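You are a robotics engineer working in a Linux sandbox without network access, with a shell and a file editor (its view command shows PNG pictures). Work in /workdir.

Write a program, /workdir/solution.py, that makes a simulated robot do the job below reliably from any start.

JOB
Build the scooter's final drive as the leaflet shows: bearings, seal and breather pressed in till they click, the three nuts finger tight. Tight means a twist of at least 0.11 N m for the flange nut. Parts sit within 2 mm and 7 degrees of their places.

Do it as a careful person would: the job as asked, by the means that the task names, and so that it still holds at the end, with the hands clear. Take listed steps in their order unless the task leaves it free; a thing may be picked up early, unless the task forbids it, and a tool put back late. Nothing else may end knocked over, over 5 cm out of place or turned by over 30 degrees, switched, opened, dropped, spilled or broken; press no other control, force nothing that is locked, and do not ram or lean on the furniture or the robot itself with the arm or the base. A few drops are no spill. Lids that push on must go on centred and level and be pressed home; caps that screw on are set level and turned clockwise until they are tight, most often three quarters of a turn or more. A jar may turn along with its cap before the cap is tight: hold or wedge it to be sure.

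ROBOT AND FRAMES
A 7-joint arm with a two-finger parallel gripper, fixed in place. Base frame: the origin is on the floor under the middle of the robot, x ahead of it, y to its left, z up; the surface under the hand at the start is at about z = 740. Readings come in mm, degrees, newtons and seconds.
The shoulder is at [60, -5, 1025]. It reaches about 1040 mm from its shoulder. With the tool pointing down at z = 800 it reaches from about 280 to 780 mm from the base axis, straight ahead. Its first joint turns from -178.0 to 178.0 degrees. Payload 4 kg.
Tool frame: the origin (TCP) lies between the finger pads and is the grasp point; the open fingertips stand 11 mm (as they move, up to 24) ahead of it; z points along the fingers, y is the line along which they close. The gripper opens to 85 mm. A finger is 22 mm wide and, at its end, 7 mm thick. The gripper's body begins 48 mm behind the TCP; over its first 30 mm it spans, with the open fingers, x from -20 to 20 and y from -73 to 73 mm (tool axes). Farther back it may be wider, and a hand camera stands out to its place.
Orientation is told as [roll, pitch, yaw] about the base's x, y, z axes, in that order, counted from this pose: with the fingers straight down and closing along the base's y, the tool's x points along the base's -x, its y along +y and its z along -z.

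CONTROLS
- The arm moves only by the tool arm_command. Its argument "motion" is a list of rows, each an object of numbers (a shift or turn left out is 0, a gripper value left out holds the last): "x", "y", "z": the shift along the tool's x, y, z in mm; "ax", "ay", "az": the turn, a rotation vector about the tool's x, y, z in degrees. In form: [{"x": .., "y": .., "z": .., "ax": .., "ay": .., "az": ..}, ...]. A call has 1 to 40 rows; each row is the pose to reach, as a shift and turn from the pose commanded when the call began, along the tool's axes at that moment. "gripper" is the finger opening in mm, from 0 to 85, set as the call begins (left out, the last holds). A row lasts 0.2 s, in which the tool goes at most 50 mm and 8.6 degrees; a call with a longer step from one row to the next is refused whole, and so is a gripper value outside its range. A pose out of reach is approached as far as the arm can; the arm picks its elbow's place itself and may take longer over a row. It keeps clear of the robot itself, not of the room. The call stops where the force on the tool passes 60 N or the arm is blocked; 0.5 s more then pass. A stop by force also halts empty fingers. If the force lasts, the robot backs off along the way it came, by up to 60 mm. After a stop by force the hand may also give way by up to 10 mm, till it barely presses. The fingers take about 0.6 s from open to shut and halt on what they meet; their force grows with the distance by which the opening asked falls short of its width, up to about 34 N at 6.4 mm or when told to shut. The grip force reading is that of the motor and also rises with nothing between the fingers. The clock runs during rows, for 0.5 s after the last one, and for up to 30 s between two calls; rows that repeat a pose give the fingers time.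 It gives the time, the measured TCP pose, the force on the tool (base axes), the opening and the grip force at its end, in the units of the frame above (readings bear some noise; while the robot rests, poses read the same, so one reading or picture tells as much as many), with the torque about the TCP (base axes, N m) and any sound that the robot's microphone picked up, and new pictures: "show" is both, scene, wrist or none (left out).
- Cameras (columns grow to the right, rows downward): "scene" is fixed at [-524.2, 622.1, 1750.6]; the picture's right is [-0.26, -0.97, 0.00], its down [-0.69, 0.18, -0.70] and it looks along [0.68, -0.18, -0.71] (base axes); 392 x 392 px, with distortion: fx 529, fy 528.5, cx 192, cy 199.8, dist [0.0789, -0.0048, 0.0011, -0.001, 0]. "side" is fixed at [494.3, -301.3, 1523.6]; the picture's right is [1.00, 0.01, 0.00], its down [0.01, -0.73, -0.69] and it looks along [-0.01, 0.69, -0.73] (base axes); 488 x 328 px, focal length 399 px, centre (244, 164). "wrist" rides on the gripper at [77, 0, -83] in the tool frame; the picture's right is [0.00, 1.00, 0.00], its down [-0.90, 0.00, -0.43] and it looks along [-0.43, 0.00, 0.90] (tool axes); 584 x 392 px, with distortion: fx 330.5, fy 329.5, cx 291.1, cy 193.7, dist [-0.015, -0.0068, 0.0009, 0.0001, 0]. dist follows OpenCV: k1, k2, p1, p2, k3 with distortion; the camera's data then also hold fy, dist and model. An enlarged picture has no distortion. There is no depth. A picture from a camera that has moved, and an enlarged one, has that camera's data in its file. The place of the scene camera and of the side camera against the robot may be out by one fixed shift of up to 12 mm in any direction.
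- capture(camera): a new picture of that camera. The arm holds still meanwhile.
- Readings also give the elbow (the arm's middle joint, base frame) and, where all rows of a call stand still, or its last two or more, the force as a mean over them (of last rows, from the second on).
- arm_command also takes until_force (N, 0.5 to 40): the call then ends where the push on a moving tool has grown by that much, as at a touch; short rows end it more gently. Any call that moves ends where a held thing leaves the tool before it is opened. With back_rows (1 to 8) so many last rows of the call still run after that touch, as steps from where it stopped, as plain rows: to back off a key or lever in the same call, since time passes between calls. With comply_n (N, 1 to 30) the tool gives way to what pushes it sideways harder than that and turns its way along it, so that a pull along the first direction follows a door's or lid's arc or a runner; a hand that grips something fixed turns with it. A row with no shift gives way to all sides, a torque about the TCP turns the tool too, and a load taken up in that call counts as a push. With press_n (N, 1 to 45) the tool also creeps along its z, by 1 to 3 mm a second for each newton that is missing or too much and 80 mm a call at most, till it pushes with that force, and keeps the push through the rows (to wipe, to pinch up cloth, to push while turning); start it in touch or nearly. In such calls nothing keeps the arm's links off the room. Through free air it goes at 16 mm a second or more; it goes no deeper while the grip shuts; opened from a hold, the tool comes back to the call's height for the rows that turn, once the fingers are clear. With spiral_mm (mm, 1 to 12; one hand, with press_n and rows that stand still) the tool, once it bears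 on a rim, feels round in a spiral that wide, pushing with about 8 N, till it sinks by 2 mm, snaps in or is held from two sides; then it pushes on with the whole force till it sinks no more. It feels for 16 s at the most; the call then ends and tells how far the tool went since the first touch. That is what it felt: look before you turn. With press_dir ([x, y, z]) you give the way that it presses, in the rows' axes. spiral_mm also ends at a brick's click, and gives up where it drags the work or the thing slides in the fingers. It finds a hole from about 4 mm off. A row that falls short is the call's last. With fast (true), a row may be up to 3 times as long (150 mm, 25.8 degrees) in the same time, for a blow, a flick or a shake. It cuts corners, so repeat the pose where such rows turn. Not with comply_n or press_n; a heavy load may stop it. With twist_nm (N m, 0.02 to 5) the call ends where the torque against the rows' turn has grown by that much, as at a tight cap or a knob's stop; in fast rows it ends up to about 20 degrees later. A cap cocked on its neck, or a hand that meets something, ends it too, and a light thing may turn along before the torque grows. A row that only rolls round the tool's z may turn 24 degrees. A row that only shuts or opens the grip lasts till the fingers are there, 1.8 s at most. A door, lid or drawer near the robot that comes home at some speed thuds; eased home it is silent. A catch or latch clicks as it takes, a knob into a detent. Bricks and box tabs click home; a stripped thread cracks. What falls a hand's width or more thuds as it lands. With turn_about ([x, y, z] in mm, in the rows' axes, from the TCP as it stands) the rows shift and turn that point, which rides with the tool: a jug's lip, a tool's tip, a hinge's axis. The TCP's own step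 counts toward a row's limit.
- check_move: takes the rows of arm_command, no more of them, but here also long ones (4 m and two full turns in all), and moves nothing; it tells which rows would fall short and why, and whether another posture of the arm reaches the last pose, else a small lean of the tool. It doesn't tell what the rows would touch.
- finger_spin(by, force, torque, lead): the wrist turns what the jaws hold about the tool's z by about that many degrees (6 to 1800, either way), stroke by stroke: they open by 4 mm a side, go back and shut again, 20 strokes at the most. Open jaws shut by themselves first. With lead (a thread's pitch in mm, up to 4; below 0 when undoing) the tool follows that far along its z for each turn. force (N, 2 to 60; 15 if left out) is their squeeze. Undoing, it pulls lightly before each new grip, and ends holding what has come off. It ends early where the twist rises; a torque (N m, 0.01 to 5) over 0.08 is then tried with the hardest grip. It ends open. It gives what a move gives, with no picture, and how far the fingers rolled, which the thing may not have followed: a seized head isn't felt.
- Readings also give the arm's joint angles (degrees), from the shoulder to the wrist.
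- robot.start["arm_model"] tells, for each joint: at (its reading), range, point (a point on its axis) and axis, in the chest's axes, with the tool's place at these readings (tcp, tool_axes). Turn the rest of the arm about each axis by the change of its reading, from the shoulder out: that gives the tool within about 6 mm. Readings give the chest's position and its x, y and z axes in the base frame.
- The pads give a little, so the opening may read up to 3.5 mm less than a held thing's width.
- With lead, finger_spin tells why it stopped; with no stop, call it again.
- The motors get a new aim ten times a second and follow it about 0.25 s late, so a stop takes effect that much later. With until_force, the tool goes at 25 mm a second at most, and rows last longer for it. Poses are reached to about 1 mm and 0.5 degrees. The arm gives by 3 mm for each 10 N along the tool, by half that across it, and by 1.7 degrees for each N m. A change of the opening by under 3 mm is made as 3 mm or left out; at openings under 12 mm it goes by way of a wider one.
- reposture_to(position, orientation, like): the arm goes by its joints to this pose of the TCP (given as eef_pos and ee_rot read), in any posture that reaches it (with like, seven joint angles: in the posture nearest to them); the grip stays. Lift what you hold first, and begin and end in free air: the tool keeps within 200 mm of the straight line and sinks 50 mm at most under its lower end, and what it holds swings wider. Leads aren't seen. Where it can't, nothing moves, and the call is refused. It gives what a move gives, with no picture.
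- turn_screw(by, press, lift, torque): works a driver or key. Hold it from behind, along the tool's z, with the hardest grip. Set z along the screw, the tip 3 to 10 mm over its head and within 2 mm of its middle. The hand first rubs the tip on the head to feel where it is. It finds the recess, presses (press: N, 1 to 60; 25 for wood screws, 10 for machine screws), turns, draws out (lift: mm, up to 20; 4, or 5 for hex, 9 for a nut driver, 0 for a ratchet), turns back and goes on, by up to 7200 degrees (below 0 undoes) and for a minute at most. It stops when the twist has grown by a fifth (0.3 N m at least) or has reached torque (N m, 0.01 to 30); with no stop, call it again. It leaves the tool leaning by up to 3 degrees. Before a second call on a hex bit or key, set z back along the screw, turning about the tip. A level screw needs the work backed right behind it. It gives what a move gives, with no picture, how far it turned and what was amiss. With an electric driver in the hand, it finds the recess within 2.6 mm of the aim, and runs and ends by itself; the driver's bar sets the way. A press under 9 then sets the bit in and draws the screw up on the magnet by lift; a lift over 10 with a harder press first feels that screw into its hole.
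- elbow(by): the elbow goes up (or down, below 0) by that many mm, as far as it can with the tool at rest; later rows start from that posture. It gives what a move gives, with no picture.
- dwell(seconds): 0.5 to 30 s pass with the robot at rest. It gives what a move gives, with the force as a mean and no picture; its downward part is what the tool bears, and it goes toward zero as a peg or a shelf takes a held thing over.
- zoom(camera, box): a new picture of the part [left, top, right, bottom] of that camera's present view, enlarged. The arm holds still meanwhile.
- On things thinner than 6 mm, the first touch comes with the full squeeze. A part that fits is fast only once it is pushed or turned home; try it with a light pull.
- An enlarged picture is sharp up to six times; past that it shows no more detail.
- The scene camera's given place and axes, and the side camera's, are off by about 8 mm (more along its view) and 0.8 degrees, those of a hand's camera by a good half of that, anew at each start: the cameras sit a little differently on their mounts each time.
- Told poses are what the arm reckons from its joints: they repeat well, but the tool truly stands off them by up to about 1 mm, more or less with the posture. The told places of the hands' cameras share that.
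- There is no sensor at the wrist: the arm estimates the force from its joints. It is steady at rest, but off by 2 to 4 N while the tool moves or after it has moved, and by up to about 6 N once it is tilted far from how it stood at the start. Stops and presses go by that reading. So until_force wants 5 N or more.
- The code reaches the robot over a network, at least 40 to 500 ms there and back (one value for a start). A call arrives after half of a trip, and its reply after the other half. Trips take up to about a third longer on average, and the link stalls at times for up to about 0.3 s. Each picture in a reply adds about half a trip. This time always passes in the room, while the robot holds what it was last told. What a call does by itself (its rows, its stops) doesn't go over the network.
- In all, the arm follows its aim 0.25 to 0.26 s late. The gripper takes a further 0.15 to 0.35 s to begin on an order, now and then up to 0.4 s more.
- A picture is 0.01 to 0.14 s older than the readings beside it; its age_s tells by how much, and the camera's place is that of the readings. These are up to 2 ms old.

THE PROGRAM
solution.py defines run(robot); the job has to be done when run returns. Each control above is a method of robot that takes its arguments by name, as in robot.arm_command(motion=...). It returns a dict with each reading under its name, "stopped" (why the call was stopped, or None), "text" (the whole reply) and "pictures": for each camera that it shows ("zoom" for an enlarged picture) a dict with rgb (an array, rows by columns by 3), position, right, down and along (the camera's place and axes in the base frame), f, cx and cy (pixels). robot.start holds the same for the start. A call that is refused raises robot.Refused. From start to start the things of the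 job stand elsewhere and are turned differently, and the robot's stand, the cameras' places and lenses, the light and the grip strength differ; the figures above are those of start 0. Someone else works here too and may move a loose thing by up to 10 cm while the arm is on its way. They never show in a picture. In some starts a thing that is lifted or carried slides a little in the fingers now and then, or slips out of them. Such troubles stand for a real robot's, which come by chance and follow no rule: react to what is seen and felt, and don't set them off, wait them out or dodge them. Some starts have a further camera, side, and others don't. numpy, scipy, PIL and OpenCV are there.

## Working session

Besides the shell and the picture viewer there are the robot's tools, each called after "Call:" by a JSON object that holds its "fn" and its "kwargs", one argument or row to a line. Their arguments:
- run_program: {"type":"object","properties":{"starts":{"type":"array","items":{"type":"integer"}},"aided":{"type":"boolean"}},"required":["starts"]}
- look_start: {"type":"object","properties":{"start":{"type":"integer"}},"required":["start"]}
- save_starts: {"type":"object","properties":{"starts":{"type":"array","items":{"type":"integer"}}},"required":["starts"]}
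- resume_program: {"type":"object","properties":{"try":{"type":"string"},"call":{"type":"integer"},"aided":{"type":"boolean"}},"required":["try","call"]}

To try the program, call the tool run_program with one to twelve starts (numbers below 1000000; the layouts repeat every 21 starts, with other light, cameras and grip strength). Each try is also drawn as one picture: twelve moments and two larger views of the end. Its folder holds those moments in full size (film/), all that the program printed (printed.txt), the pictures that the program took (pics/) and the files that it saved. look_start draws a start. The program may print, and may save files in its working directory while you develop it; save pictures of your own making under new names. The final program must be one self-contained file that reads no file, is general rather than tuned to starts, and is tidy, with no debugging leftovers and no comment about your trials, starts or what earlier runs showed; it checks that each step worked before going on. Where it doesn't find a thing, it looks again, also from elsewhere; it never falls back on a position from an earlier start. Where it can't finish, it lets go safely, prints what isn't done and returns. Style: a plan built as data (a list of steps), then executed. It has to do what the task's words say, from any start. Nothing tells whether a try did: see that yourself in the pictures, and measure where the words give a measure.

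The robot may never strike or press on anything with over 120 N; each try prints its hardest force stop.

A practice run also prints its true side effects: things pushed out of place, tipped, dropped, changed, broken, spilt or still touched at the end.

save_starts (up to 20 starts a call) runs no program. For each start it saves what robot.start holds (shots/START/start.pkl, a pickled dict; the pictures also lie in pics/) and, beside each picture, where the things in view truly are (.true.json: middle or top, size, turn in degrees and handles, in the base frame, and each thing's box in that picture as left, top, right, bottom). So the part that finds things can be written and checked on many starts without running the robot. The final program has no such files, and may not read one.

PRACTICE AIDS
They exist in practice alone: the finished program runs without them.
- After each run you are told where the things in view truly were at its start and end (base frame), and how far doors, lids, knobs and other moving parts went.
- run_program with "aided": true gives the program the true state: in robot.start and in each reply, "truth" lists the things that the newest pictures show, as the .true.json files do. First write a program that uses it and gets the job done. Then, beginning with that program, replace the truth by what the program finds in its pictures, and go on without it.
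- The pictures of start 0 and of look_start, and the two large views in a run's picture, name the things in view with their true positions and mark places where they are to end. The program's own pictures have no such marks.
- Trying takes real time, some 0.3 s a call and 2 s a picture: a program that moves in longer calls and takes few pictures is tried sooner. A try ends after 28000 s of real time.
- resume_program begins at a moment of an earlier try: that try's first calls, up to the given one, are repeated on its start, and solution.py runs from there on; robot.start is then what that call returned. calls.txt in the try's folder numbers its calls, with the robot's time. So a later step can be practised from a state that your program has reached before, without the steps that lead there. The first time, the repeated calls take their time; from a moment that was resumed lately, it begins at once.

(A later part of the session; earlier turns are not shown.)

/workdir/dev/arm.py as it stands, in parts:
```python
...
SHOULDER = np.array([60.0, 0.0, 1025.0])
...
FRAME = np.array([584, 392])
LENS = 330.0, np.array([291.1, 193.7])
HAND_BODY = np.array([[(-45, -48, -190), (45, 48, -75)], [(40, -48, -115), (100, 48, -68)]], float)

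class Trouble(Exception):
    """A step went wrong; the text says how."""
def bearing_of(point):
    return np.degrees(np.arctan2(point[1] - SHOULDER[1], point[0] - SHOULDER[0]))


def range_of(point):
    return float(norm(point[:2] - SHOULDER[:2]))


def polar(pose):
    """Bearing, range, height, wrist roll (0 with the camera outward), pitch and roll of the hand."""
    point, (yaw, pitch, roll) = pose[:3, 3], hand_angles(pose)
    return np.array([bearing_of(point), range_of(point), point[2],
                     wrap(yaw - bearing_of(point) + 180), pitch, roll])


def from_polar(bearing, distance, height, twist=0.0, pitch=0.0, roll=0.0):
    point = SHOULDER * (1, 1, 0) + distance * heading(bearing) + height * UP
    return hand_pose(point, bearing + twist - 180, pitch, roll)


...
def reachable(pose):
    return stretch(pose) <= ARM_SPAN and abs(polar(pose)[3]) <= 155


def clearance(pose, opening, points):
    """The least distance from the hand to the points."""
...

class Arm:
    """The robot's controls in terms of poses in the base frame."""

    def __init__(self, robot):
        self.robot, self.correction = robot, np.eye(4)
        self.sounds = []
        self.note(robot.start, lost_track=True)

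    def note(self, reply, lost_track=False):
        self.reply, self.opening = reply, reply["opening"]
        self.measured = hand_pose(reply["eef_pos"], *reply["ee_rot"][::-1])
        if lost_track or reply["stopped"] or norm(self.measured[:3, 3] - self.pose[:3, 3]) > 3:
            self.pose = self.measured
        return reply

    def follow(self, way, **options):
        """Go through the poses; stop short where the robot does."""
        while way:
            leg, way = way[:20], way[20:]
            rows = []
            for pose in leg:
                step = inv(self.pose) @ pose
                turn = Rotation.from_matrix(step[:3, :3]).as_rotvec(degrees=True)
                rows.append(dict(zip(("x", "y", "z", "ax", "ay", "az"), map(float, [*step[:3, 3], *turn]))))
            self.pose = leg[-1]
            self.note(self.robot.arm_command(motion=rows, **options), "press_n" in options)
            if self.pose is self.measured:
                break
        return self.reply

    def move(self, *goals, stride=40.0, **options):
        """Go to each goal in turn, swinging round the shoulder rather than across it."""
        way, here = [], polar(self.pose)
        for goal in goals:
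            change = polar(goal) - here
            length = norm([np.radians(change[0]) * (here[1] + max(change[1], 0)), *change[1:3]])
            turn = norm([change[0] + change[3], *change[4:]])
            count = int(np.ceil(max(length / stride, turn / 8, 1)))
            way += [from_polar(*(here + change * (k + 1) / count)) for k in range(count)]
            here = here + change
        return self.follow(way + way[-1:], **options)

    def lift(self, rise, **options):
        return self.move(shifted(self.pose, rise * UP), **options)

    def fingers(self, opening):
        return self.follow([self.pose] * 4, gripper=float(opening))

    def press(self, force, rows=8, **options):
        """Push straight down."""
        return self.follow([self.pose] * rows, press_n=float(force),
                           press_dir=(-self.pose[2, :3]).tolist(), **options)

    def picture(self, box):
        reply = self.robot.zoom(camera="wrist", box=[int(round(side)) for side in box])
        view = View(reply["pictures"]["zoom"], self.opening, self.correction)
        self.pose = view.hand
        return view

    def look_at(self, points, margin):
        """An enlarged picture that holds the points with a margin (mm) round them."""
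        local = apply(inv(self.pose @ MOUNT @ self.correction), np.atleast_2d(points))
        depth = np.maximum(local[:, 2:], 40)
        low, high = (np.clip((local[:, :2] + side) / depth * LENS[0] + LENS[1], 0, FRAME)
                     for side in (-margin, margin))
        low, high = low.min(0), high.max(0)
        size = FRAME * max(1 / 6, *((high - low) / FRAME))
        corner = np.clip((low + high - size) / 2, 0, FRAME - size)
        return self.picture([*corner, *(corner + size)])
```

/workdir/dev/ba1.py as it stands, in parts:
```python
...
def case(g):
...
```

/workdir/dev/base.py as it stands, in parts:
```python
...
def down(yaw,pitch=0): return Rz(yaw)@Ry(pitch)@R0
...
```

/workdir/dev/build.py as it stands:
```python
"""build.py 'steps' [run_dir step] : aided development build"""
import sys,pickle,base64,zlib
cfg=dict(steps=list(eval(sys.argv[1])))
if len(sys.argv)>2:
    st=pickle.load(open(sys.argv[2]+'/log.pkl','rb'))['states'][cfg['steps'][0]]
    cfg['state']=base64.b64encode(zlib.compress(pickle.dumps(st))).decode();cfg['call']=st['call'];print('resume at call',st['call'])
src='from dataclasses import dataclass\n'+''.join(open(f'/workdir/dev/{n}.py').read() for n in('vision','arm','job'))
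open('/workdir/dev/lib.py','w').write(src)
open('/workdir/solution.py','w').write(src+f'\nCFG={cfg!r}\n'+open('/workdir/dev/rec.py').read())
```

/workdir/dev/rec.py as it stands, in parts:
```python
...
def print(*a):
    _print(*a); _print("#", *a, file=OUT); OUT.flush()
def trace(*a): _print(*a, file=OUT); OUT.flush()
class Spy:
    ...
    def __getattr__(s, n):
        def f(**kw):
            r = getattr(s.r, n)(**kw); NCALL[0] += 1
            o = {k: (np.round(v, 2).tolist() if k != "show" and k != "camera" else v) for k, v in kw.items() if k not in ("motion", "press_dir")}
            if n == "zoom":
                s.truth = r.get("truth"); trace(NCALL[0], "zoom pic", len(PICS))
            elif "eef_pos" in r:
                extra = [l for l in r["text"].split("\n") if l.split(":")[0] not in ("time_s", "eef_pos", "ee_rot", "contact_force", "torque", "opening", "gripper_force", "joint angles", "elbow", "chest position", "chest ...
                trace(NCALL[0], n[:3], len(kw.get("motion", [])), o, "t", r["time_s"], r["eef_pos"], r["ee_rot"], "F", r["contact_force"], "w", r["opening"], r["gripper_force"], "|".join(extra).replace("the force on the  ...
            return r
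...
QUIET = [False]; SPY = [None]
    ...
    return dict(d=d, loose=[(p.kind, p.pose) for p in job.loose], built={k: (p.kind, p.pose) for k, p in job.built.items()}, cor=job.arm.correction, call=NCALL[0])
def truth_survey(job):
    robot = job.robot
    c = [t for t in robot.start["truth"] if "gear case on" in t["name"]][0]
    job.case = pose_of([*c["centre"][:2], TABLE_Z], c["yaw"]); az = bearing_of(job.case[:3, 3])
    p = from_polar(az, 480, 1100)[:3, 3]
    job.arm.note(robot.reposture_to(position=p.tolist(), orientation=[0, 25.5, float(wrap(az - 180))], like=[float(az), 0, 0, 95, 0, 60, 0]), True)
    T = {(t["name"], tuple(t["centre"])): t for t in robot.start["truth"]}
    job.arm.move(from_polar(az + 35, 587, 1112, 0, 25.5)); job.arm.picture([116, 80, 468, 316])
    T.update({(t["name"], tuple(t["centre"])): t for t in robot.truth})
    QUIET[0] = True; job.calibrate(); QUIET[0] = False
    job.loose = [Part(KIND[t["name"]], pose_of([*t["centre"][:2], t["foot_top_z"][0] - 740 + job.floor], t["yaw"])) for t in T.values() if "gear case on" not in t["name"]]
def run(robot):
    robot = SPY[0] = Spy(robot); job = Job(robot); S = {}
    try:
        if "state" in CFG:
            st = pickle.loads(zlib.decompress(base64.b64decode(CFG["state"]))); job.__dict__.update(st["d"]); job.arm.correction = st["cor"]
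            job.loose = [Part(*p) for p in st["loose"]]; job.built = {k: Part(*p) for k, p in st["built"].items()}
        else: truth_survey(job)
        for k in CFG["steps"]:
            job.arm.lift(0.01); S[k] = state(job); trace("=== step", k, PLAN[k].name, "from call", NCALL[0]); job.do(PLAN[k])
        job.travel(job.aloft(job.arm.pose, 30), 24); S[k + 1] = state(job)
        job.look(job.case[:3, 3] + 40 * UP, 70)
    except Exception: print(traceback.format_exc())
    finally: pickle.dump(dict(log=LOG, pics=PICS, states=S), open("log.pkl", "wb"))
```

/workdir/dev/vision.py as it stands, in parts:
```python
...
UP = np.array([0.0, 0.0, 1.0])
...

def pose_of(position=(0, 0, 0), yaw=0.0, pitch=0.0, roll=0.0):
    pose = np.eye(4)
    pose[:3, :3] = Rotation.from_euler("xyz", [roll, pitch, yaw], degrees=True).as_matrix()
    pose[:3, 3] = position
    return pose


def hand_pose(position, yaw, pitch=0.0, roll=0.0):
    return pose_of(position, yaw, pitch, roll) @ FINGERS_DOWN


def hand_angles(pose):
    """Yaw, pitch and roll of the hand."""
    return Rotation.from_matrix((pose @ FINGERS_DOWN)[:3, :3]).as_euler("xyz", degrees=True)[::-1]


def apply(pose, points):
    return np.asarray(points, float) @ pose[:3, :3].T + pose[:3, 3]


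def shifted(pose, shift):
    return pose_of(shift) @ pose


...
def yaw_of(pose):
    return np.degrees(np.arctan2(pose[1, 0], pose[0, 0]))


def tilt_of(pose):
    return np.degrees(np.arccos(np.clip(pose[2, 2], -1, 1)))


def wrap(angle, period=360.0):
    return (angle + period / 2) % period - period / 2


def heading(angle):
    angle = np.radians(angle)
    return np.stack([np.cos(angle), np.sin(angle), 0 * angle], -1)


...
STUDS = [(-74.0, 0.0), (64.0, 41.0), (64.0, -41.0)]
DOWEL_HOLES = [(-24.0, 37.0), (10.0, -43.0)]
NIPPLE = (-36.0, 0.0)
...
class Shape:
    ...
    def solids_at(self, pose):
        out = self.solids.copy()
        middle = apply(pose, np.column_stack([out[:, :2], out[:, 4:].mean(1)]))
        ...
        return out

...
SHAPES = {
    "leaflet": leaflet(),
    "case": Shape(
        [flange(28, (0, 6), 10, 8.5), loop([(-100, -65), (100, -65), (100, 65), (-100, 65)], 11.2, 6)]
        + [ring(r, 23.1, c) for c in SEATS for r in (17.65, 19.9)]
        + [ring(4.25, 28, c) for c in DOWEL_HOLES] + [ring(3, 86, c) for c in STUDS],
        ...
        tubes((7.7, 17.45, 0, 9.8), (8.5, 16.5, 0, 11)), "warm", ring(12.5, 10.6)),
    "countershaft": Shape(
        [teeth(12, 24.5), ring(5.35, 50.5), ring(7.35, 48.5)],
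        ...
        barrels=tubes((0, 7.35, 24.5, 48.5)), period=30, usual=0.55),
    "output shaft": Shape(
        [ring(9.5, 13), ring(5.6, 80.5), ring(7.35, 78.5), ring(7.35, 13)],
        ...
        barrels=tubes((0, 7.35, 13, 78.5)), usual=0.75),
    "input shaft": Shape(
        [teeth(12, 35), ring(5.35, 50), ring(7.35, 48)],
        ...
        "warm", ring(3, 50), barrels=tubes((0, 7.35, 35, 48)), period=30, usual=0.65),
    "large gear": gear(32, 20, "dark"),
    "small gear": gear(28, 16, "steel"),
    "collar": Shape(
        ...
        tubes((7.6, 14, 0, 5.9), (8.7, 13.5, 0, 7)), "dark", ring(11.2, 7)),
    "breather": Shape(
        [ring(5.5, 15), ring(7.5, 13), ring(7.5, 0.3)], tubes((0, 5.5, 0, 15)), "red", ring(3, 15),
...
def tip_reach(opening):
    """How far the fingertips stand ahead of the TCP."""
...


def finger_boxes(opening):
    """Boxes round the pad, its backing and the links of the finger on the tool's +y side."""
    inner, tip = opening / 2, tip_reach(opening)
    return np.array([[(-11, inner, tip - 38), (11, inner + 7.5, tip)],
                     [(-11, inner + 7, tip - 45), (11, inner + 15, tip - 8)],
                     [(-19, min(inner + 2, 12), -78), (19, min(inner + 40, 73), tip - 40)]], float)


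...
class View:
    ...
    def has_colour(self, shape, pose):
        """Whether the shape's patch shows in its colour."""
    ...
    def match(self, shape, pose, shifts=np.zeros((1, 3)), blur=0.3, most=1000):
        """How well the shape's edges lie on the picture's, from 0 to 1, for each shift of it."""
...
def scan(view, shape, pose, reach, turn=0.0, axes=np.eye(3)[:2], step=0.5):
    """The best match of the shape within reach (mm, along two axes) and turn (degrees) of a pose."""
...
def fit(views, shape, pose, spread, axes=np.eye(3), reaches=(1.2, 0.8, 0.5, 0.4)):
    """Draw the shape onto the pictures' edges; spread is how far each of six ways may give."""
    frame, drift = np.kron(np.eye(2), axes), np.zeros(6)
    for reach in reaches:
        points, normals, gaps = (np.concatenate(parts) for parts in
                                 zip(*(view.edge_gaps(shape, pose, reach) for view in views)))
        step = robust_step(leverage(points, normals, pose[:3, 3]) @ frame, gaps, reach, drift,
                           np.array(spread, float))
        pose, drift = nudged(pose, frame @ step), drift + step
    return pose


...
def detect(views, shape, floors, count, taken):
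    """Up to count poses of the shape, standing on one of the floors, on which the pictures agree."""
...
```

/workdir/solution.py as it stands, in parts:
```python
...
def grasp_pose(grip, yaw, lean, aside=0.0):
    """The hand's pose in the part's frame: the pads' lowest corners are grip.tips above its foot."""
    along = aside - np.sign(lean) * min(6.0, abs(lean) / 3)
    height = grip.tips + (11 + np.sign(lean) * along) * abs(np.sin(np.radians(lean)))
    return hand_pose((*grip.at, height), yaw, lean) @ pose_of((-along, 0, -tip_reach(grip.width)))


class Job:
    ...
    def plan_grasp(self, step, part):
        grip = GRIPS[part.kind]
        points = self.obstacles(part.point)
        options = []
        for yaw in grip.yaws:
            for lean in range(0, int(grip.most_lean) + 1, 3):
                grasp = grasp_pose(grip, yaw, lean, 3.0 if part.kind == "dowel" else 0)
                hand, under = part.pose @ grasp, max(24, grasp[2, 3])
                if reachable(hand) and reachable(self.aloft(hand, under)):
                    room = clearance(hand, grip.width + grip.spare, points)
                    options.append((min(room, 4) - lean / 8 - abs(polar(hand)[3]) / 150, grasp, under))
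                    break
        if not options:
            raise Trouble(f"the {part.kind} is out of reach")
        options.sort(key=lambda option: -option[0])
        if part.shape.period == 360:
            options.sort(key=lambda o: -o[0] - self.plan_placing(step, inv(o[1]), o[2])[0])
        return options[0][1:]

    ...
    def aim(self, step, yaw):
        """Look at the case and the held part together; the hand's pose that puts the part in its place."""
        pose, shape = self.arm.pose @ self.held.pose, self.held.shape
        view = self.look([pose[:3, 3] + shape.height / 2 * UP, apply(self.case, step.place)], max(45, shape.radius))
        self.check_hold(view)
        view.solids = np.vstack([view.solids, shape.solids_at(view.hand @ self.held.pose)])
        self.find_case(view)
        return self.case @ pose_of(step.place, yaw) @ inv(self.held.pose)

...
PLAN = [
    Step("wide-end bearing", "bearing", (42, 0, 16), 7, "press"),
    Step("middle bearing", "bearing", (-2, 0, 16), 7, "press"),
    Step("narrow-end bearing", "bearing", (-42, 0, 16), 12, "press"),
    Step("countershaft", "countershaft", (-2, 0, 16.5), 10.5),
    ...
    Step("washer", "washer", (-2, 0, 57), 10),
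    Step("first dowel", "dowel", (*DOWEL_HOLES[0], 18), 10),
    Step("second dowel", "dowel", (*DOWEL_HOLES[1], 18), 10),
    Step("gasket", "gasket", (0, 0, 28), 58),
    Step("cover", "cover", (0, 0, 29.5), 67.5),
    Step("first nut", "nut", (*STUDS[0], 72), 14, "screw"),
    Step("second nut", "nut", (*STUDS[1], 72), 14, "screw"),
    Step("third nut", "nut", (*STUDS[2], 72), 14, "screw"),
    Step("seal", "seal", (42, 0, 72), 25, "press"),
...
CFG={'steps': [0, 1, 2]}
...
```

```bash
cd /workdir; python3 - <<'E'
s=open('dev/vision.py').read()
s=s.replace("[(-19, min(inner + 2, 12), -78), (19, min(inner + 40, 73), tip - 40)]]","[(-19, inner + 6, -48), (19, min(inner + 40, 73), tip - 38)]]")
open('dev/vision.py','w').write(s)
s=open('dev/arm.py').read()
s=s.replace("HAND_BODY = np.array([[(-45, -48, -190), (45, 48, -75)], [(40, -48, -115), (100, 48, -68)]], float)",
"""HAND_BODY = np.array([[(-20, 0, -78), (20, 73, -48)], [(-45, 0, -190), (45, 48, -78)],
                      [(40, 0, -115), (100, 48, -68)]], float)""")
a=s.index("class Arm:")
s=s[:a]+'''class Arm:
    """The robot's controls in terms of poses in the base frame."""

    def __init__(self, robot):
        self.robot, self.correction = robot, np.eye(4)
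        self.pose, self.heard = np.eye(4), ""
        self.note(robot.start)

    def note(self, reply):
        """Take in a reply. self.pose is the commanded pose, which under a load is not the measured one."""
        self.reply, self.opening = reply, reply["opening"]
        self.heard += reply.get("heard", "") if isinstance(reply.get("heard", ""), str) else str(reply["heard"])
        self.measured = hand_pose(reply["eef_pos"], *reply["ee_rot"][::-1])
        astray = norm(self.measured[:3, 3] - self.pose[:3, 3]) > 2.5 and norm(reply["contact_force"]) < 4.5
        if reply["stopped"] or astray:
            self.pose = self.measured
        return reply

    def follow(self, way, **options):
        """Go through the poses. Only a touch that was asked for may end the way early."""
        while way:
            leg, way = way[:20], way[20:]
            rows = []
            for pose in leg:
                step = inv(self.pose) @ pose
                turn = Rotation.from_matrix(step[:3, :3]).as_rotvec(degrees=True)
                rows.append(dict(zip(("x", "y", "z", "ax", "ay", "az"), map(float, [*step[:3, 3], *turn]))))
            reply = self.robot.arm_command(motion=rows, **options)
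            self.pose = leg[-1]
            stopped = self.note(reply)["stopped"]
            if stopped and ("held thing" in stopped or not {"until_force", "press_n"} & set(options)):
                raise Trouble(f"the arm {stopped}")
            if stopped:
                break

    def move(self, *goals, stride=40.0, **options):
        """Go to each goal in turn, swinging round the shoulder rather than across it."""
        way, here = [], polar(self.pose)
        for goal in goals:
            change = polar(goal) - here
            length = norm([np.radians(change[0]) * (here[1] + max(change[1], 0)), *change[1:3]])
            turn = norm([change[0] + change[3], *change[4:]])
            count = int(np.ceil(max(length / stride, turn / 8, 1)))
            way += [from_polar(*(here + change * (k + 1) / count)) for k in range(count)]
            here = here + change
        self.follow(way + way[-1:], **options)

    def lift(self, rise, **options):
        self.move(shifted(self.pose, rise * UP), **options)

    def fingers(self, opening):
        self.follow([self.pose] * 3, gripper=float(opening))

    def press(self, force, rows=8, **options):
        """Push straight down, ease off again, and tell the pose reached under the load."""
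        self.follow([self.pose] * rows, press_n=float(force), press_dir=(-self.pose[2, :3]).tolist(), **options)
        deepest = self.pose = self.measured
        for _ in range(5):
            load = self.reply["contact_force"][2]
            if load < 4:
                break
            self.lift(load / 1.8, stride=8)
        self.pose = self.measured
        return deepest

'''+s[s.index("    def picture(self, box):"):]
open('dev/arm.py','w').write(s)
E
cat > dev/job.py <<'E'


# ---------------------------------------------------------------- the job

TABLE_Z = 740.8
TABLE, MAT, RACK = 0.0, 4.2, 11.1
CLEAR = 110.0


@dataclass(frozen=True)
class Grip:
    """How a kind of part is held: the width and spot gripped, and the fingertips' height over its foot."""
    width: float
    tips: float
    at: tuple = (0.0, 0.0)
    yaws: tuple = tuple(range(0, 360, 15))
    aside: float = 0.0
    floors: tuple = (MAT, TABLE)


GRIPS = {
    "cover": Grip(22, 45),
    "gasket": Grip(6, -2.5, at=(37, 40.6), yaws=(4.5, 184.5), floors=(RACK, MAT, TABLE)),
    "large gear": Grip(23, 11.5),
    "small gear": Grip(23, 11),
    "bearing": Grip(35, 5.3),
    "input shaft": Grip(14.7, 36.8),
    "nut": Grip(14, 3.5, yaws=tuple(range(0, 360, 60))),
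    "breather": Grip(15, 4),
    "collar": Grip(22, 2),
    "output shaft": Grip(14.7, 48),
    "countershaft": Grip(14.7, 29),
    "washer": Grip(28, -2, floors=(RACK, MAT, TABLE)),
    "seal": Grip(28, 2.5),
    "dowel": Grip(8, 12, aside=3),
}


@dataclass(frozen=True)
class Step:
    """One part to fit. Its foot ends at place (case frame); it starts to engage entry above that,
    and is let go release above it. A gear's teeth go between those of its mate."""
    name: str
    kind: str
    place: tuple
    entry: float
    release: float = 0.0
    finish: str = None
    mate: str = None


PLAN = [
    Step("wide-end bearing", "bearing", (42, 0, 17), 7, 2, "press"),
    Step("middle bearing", "bearing", (-2, 0, 17), 7, 2, "press"),
    Step("narrow-end bearing", "bearing", (-42, 0, 17), 8, 6.5, "press"),
    Step("countershaft", "countershaft", (-2, 0, 16.5), 11.5),
    Step("output shaft", "output shaft", (42, 0, 17.5), 10.5),
    Step("large gear", "large gear", (42, 0, 30.5), 67.5, mate="countershaft"),
    Step("collar", "collar", (42, 0, 50.5), 47.5),
    Step("input shaft", "input shaft", (-42, 0, 17.5), 11.5),
    Step("small gear", "small gear", (-2, 0, 41), 26, mate="input shaft"),
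    Step("washer", "washer", (-2, 0, 57), 10),
    Step("first dowel", "dowel", (*DOWEL_HOLES[0], 18), 10),
    Step("second dowel", "dowel", (*DOWEL_HOLES[1], 18), 10),
    Step("gasket", "gasket", (0, 0, 28), 58, 16),
    Step("cover", "cover", (0, 0, 29.5), 68.5),
    Step("first nut", "nut", (*STUDS[0], 72), 14, finish="screw"),
    Step("second nut", "nut", (*STUDS[1], 72), 14, finish="screw"),
    Step("third nut", "nut", (*STUDS[2], 72), 14, finish="screw"),
    Step("seal", "seal", (42, 0, 72), 26, 2, "press"),
    Step("breather", "breather", (*NIPPLE, 72), 8, finish="press"),
]


class Part:
    def __init__(self, kind, pose):
        self.kind, self.shape, self.pose = kind, SHAPES[kind], pose

    @property
    def point(self):
        return self.pose[:3, 3]

    @property
    def middle(self):
        return apply(self.pose, self.shape.height / 2 * UP)

    @property
    def size(self):
        return max(self.shape.radius, self.shape.height / 2)

    @property
    def solids(self):
        return self.shape.solids_at(self.pose)

    def seen_in(self, view):
        return (view.match(self.shape, self.pose)[0] > 0.62 * self.shape.usual
                and view.has_colour(self.shape, self.pose))


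def solids_of(parts):
    return np.vstack([np.zeros((0, 6))] + [part.solids for part in parts])


def grasp_pose(grip, yaw, lean):
    """The hand's pose in the part's frame: the pads' lowest corners are grip.tips above its foot."""
    along = grip.aside - min(6.0, lean / 3)
    height = grip.tips + (11 + along) * np.sin(np.radians(lean))
    return hand_pose((*grip.at, height), yaw, lean) @ pose_of((-along, 0, -tip_reach(grip.width)))


def bearing_of_mats(picture):
    """The bearing of the blue mats in a fixed camera's picture, or None."""
    hsv = cv2.cvtColor(np.ascontiguousarray(picture["rgb"], np.uint8), cv2.COLOR_RGB2HSV)
    rows, columns = np.nonzero(cv2.inRange(hsv, (98, 85, 60), (120, 255, 255)))
    rays = (np.outer(columns - picture["cx"], picture["right"]) + np.outer(rows - picture["cy"], picture["down"])
            + picture["f"] * np.array(picture["along"]))
    eye = np.array(picture["position"])
    spots = (eye + rays * (TABLE_Z - eye[2]) / rays[:, 2:] - SHOULDER)[:, :2]
    spots = spots[abs(norm(spots, axis=1) - 575) < 225]
    if len(spots) < 500:
        return None
    return float(np.percentile(np.degrees(np.arctan2(spots[:, 1], spots[:, 0])), [5, 95]).mean())


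class Job:
    def __init__(self, robot):
        self.robot, self.arm = robot, Arm(robot)
        self.case = self.leaflet = self.held = None
        self.loose, self.built = [], {}

    # ---- what is known of the scene

    @property
    def floor(self):
        return TABLE_Z if self.case is None else self.case[2, 3]

    def assembly(self):
        return [Part("case", self.case)] + [Part(p.kind, self.case @ p.pose) for p in self.built.values()]

    def obstacles(self, near):
        parts = self.assembly() + self.loose + ([] if self.leaflet is None else [Part("leaflet", self.leaflet)])
        points = np.vstack([apply(part.pose, part.shape.skin) for part in parts])
        return points[norm(points[:, :2] - near[:2], axis=1) < 130]

    def look(self, points, margin):
        view = self.arm.look_at(points, margin)
        view.solids = solids_of(self.assembly()[1:])
        return view

    # ---- getting about

    def aloft(self, pose, under=24.0):
        """The pose at the height where a thing that hangs so far under the TCP clears all parts."""
        return shifted(pose, (self.floor + CLEAR + under - pose[2, 3]) * UP)

    def travel(self, goal, under=24.0, **options):
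        """Up, across at the nearer of the two ranges, and down."""
        here, there = polar(self.arm.pose), polar(goal)
        height = self.floor + CLEAR + under
        way = []
        if abs(here[0] - there[0]) > 0.5 or norm(np.delete(here - there, 2)) > 8:
            if here[2] < height - 2:
                here[2] = height
                way.append(from_polar(*here))
            if abs(here[1] - there[1]) > 40 and abs(here[0] - there[0]) > 5:
                near, far = (there, here) if there[1] < here[1] else (here, there)
                way.append(from_polar(far[0], near[1], max(near[2], height), *near[3:]))
            if there[2] < height - 2:
                there[2] = height
                way.append(from_polar(*there))
        self.arm.move(*way, goal, **options)

    def station(self, bearing, distance=587.0):
        """A high pose from which the camera looks straight down."""
        return from_polar(bearing, distance, self.floor + 371, 0, 25.5)

    # ---- finding things

    def find_case(self):
        arm, shape = self.arm, SHAPES["case"]
        guesses = (bearing_of_mats(picture) for name, picture in self.robot.start["pictures"].items()
                   if name != "wrist")
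        first = next((guess for guess in guesses if guess is not None), bearing_of(arm.pose[:3, 3]))
        arm.note(self.robot.reposture_to(
            position=from_polar(first, 480, 1100)[:3, 3].tolist(),
            orientation=[0, 25.5, float(wrap(first - 180))], like=[first, 0, 0, 95, 0, 60, 0]))
        for turn in (0, 25, -25, 50, -50, 75, -75):
            arm.move(self.station(first + turn))
            found = detect([arm.picture((87, 60, 497, 335))], shape, [TABLE_Z], 1, ())
            if found and abs(range_of(found[0][:3, 3]) - 560) < 200:
                self.case = found[0]
                return
        raise Trouble("the gear case is nowhere to be seen")

    def calibrate(self):
        arm, centre = self.arm, self.case[:3, 3] + 33 * UP
        bearing, distance = bearing_of(centre), range_of(centre)
        stations = [from_polar(bearing, distance - 33, self.floor + 190, 0, 25.5)]
        for twist, turn, nearer in ((-120, 0, -20), (-40, 3.5, 0), (40, -3.5, 0), (120, 0, 20)):
            stations.append(from_polar(bearing + turn, distance - nearer, self.floor + 160, twist))
        views = []
        for station in stations:
            arm.move(station)
            views.append(arm.look_at(centre, 85))
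        arm.correction, self.case = calibrate(views, self.case)
        if min(view.match(SHAPES["case"], self.case)[0] for view in views) < 0.6:
            raise Trouble("the views of the gear case don't agree")

    def find_leaflet(self):
        bearing, shape = bearing_of(self.case[:3, 3]), SHAPES["leaflet"]
        self.travel(self.station(bearing))
        view = self.arm.picture((0, 0, *FRAME))
        pose = scan(view, shape, pose_of(self.case[:3, 3] + 150 * heading(bearing), bearing), 110, 28)
        pose = fit([view], shape, pose, (9, 9, 0, 0, 0, 5), reaches=(6, 3, 2))
        self.leaflet = pose if view.match(shape, pose)[0] > 0.6 else None

    def take_stock(self, views):
        """Look in the pictures for each part that the plan still needs and that isn't known."""
        for kind, grip in GRIPS.items():
            needed = sum(step.kind == kind and step.name not in self.built for step in PLAN)
            missing = needed - sum(part.kind == kind for part in self.loose)
            if missing > 0:
                taken = solids_of(self.assembly() + self.loose)
                for view in views:
                    view.solids = taken[taken[:, 5] > self.floor + 20]
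                floors = [self.floor + level for level in grip.floors]
                self.loose += [Part(kind, pose) for pose in detect(views, SHAPES[kind], floors, missing, taken)]

    def survey(self, turns=(22, 44, 0, -22, -44)):
        views = []
        for turn in turns:
            self.travel(self.station(bearing_of(self.case[:3, 3]) + turn), gripper=85.0)
            views += [self.arm.picture((116, top, 468, top + 236)) for top in (0, 156)]
        self.take_stock(views)

    def search_near(self, point):
        views = []
        for side in (-1, 1):
            distance = min(range_of(point) - 25, 640)
            self.travel(from_polar(bearing_of(point) + side * np.degrees(35 / distance), distance,
                                   self.floor + 230, 0, 25.5), gripper=85.0)
            views.append(self.arm.look_at(point, 140))
        self.take_stock(views)

    def locate(self, part, view, reach):
        """Bring a loose part's pose up to date from a close picture; a part that has gone is sought."""
        view.solids = solids_of(other for other in self.assembly() + self.loose if other is not part)
        turn = 3 if part.shape.period == 360 or reach < 5 else 180
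        part.pose = fit([view], part.shape, scan(view, part.shape, part.pose, reach, turn), (3, 3, 0, 0, 0, 10))
        if not part.seen_in(view):
            self.loose.remove(part)
            self.search_near(part.point)
            raise Trouble(f"the {part.kind} is no longer where it was")

    def settle_floor(self, part, views):
        """Tell from two pictures what the part stands on."""
        sight = views[-1].eye - apply(part.pose, part.shape.height * UP)
        choices = [fit(views, part.shape, shifted(part.pose, sight / sight[2] * (self.floor + level - part.point[2])),
                       (2, 2, 0, 0, 0, 3)) for level in GRIPS[part.kind].floors]
        pose = max(choices, key=lambda choice: sum(view.match(part.shape, choice, blur=0.15)[0] for view in views))
        part.pose = fit(views[-1:], part.shape, pose, (1, 1, 0, 0, 0, 3))

    # ---- planning

    def goal_yaws(self, step, part_yaw):
        """The turns of the part, in the case's frame, that suit this step."""
        period = SHAPES[step.kind].period
        if period == 360:
            return [0.0]
        if step.mate is None:
            return np.arange(0, 360, 15.0) + part_yaw
        mate = self.built[step.mate]
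        toward = 0 if mate.point[0] > step.place[0] else 180
        phase = 0.5 - (yaw_of(mate.pose) - toward - 180) / mate.shape.period
        return toward + (phase + np.arange(round(360 / period))) * period

    def plan_placing(self, step, in_hand, under):
        """How good the best turn for the part in its place is for the hand, and that turn."""
        width, points = GRIPS[step.kind].width, self.obstacles(apply(self.case, step.place))
        best = (-np.inf, None)
        for yaw in self.goal_yaws(step, yaw_of(in_hand)):
            hand = self.case @ pose_of(step.place, yaw) @ inv(in_hand)
            if reachable(self.aloft(hand, under)):
                room = min(clearance(shifted(hand, (step.release + rise) * UP), width + spare, points)
                           for rise, spare in ((4, 0), (4, 6), (20, 6)))
                best = max(best, (min(room, 5) - abs(polar(hand)[3]) / 150, yaw), key=lambda entry: entry[0])
        return best

    def plan_grasp(self, step, part):
        """The hand's pose in the part's frame, and how far the part then hangs under the TCP."""
        grip, points = GRIPS[part.kind], self.obstacles(part.point)
        options = []
        for yaw in grip.yaws:
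            for lean in range(0, 46, 3):
                grasp = grasp_pose(grip, yaw, lean)
                hand, under = part.pose @ grasp, max(24, grasp[2, 3])
                if reachable(hand) and reachable(self.aloft(hand, under)):
                    room = min(clearance(shifted(hand, rise * UP), grip.width + 9, points) for rise in (3, 30, 80))
                    options.append((min(room, 4) - lean / 12 - abs(polar(hand)[3]) / 150, grasp, under))
                    if room > 3.5:
                        break
        if not options:
            raise Trouble(f"the {part.kind} is out of reach")
        options.sort(key=lambda option: -option[0])
        if part.shape.period == 360:
            options = options[:30]
            options.sort(key=lambda option: -option[0] - self.plan_placing(step, inv(option[1]), option[2])[0])
        return options[0][1:]

    # ---- handling parts

    def choose(self, step):
        for look_again in (None, self.survey):
            if look_again:
                look_again()
            parts = [part for part in self.loose if part.kind == step.kind]
            if parts:
                return max(parts, key=lambda part: range_of(part.point))
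        raise Trouble(f"no {step.kind} is to be seen")

    def hover_over(self, part):
        distance = range_of(part.point)
        for lean in range(0, 50, 5):
            pose = from_polar(bearing_of(part.point) - np.degrees(45 / distance), distance - 45 - lean,
                              self.floor + CLEAR + 24, 0, lean)
            if reachable(pose):
                break
        self.travel(pose, gripper=70.0)

    def pick(self, step):
        arm, grip, part = self.arm, GRIPS[step.kind], self.choose(step)
        self.hover_over(part)
        first = arm.look_at(part.middle, part.size + 20)
        self.locate(part, first, 12)
        grasp, self.under = self.plan_grasp(step, part)
        rise = min(part.shape.height - grip.tips + 14, 40)
        self.travel(shifted(part.pose @ grasp, rise * UP), gripper=grip.width + 9.0)
        second = arm.look_at(part.middle, part.size + 8)
        self.locate(part, second, 4)
        self.settle_floor(part, [first, second])
        goal = part.pose @ grasp
        arm.move(shifted(goal, (rise - 6) * UP), goal, until_force=7)
        if arm.measured[2, 3] > goal[2, 3] + 2:
            raise Trouble(f"the fingers met something on their way down to the {part.kind}")
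        self.locate(part, arm.look_at(part.middle, part.size + 6), 2)
        in_hand = inv(arm.pose) @ part.pose
        in_hand[1, 3] -= apply(in_hand, (*grip.at, grip.tips))[1]
        arm.fingers(0)
        if abs(arm.opening - grip.width + 0.5) > 3:
            raise Trouble(f"the fingers missed the {part.kind}")
        self.loose.remove(part)
        self.held = Part(part.kind, in_hand)
        arm.lift(14, stride=5)

    def check_hold(self, view):
        """See how the held part sits in the fingers."""
        shape, pose = self.held.shape, view.hand @ self.held.pose
        axes = pose_of(yaw=hand_angles(view.hand)[0])[:3, :3]
        pose = fit([view], shape, scan(view, shape, pose, 2, 3), (2, 1, 0.15, 0.1, 0.5, 3), axes)
        self.held.pose = inv(view.hand) @ pose

    def aim(self, step, yaw):
        """Look at the case and the held part together; the hand's pose that puts the part in its place."""
        part = Part(step.kind, self.arm.pose @ self.held.pose)
        view = self.look([part.middle, apply(self.case, step.place)], max(45, part.size))
        solids, view.solids = view.solids, view.solids[:0]
        self.check_hold(view)
        view.solids = np.vstack([solids, part.shape.solids_at(view.hand @ self.held.pose)])
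        target = self.built.get("cover", Part("case", np.eye(4)))
        pose = self.case @ target.pose
        pose = fit([view], target.shape, scan(view, target.shape, pose, 2), (2, 2, 0, 0, 0, 1))
        self.case = pose @ inv(target.pose)
        return self.case @ pose_of(step.place, yaw) @ inv(self.held.pose)

    def place(self, step):
        arm, grip = self.arm, GRIPS[step.kind]
        worth, yaw = self.plan_placing(step, self.held.pose, self.under)
        goal = self.case @ pose_of(step.place, yaw) @ inv(self.held.pose)
        self.travel(self.aloft(goal, self.under), self.under)
        goal = self.aim(step, yaw)
        arm.move(shifted(goal, (step.entry + 5) * UP), stride=20)
        goal = self.aim(step, yaw)
        arm.move(shifted(goal, (step.entry + 2) * UP), shifted(goal, (step.release or -3) * UP), until_force=10)
        short = arm.measured[2, 3] - goal[2, 3]
        print(step.name, "worth", round(worth, 1), "short", round(short, 1), arm.reply["contact_force"])
        arm.pose = shifted(arm.pose, 0 * UP)
        arm.move(shifted(goal, (short + 0.3) * UP))
        self.held = None
        arm.fingers(grip.width + 6)
        arm.lift(min(SHAPES[step.kind].height - grip.tips + 14, 40), stride=10)
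        return Part(step.kind, self.case @ pose_of(step.place, yaw)), short

    def verify(self, part, short):
        shape, goal = part.shape, part.pose
        view = self.look(part.point + shape.height * UP, shape.radius + 12)
        best = (-1, goal)
        for yaw in np.arange(0, shape.period, shape.period / 12) if 0 < shape.period < 360 else [0]:
            shifts = np.outer(np.arange(-3, short + 4, 0.4), UP)
            scores = view.match(shape, goal @ pose_of(yaw=yaw), shifts)
            best = max(best, (scores.max(), shifted(goal @ pose_of(yaw=yaw), shifts[scores.argmax()])), key=lambda e: e[0])
        pose = fit([view], shape, best[1], (0.03, 0.03, 5, 0.5, 0.5, 5))
        print("  sits", np.round((inv(self.case) @ pose)[:3, 3], 1), "tilt", round(tilt_of(pose), 1), "match", np.round(view.match(shape, pose), 2))
        part.pose = goal @ pose_of(yaw=yaw_of(pose) - yaw_of(goal))
        return pose[2, 3] - goal[2, 3]

    def push_home(self, step, part, short):
        arm = self.arm
        opening = 0 if step.kind == "breather" else 18
        goal = hand_pose(part.point + (part.shape.height + 24) * UP, hand_angles(arm.pose)[0])
        arm.move(shifted(goal, (short + 10) * UP), gripper=float(opening))
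        arm.move(shifted(goal, -4 * UP), until_force=8)
        deepest = arm.press(30)
        print("  pressed to", round(deepest[2, 3] - goal[2, 3], 1))
        arm.lift(14, gripper=50.0)

    def screw(self, step, part, short):
        arm = self.arm
        grasp = min((grasp_pose(GRIPS["nut"], yaw, 0) for yaw in GRIPS["nut"].yaws),
                    key=lambda grasp: abs(polar(part.pose @ grasp)[3]))
        goal = shifted(part.pose @ grasp, short * UP)
        arm.move(shifted(goal, 20 * UP), gripper=23.0)
        arm.move(shifted(goal, 14 * UP), goal, until_force=7)
        for _ in range(2):
            reply = arm.note(self.robot.finger_spin(by=1200, force=15, torque=0.2, lead=1.25))
            arm.pose = arm.measured
            if "twist" in reply["text"]:
                break
        arm.lift(25)

    def do(self, step):
        for attempt in range(3):
            try:
                self.pick(step)
                break
            except Trouble as trouble:
                print(trouble)
                if self.held or attempt == 2:
                    raise
        part, short = self.place(step)
        short = self.verify(part, short)
        if step.finish == "press":
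            self.push_home(step, part, short)
            self.verify(part, 0)
        if step.finish == "screw":
            self.screw(step, part, short)
            self.verify(part, short)
        self.built[step.name] = Part(step.kind, inv(self.case) @ part.pose)
E
python3 - <<'E'
s=open('/workdir/dev/rec.py').read()
s=s.replace("        else: truth_survey(job)\n","""        else:
            QUIET[0] = True; job.find_case(); job.calibrate(); job.find_leaflet(); job.survey(); QUIET[0] = False
            trace("stock", len(job.loose), job.leaflet is not None, job.arm.correction[:3, 3], job.case[:3, 3])
""")
a=s.index("def truth_survey");b=s.index("def run(")
s=s[:a]+'''_stock = Job.take_stock
def stock(s, views):
    q = QUIET[0]; QUIET[0] = True; n = len(s.loose); _stock(s, views); QUIET[0] = q
    trace("   found", [(p.kind, np.round(p.point).tolist()) for p in s.loose[n:]])
Job.take_stock = stock
'''+s[b:]
s=s.replace("job.arm.lift(0.01); S[k]","job.arm.lift(0.01) if CFG.get('mark') else None; S[k]")
open('/workdir/dev/rec.py','w').write(s)
E
python3 dev/build.py "range(0,19)"; python3 -m pyflakes solution.py 2>/dev/null | head
```

```text
(no output)
```

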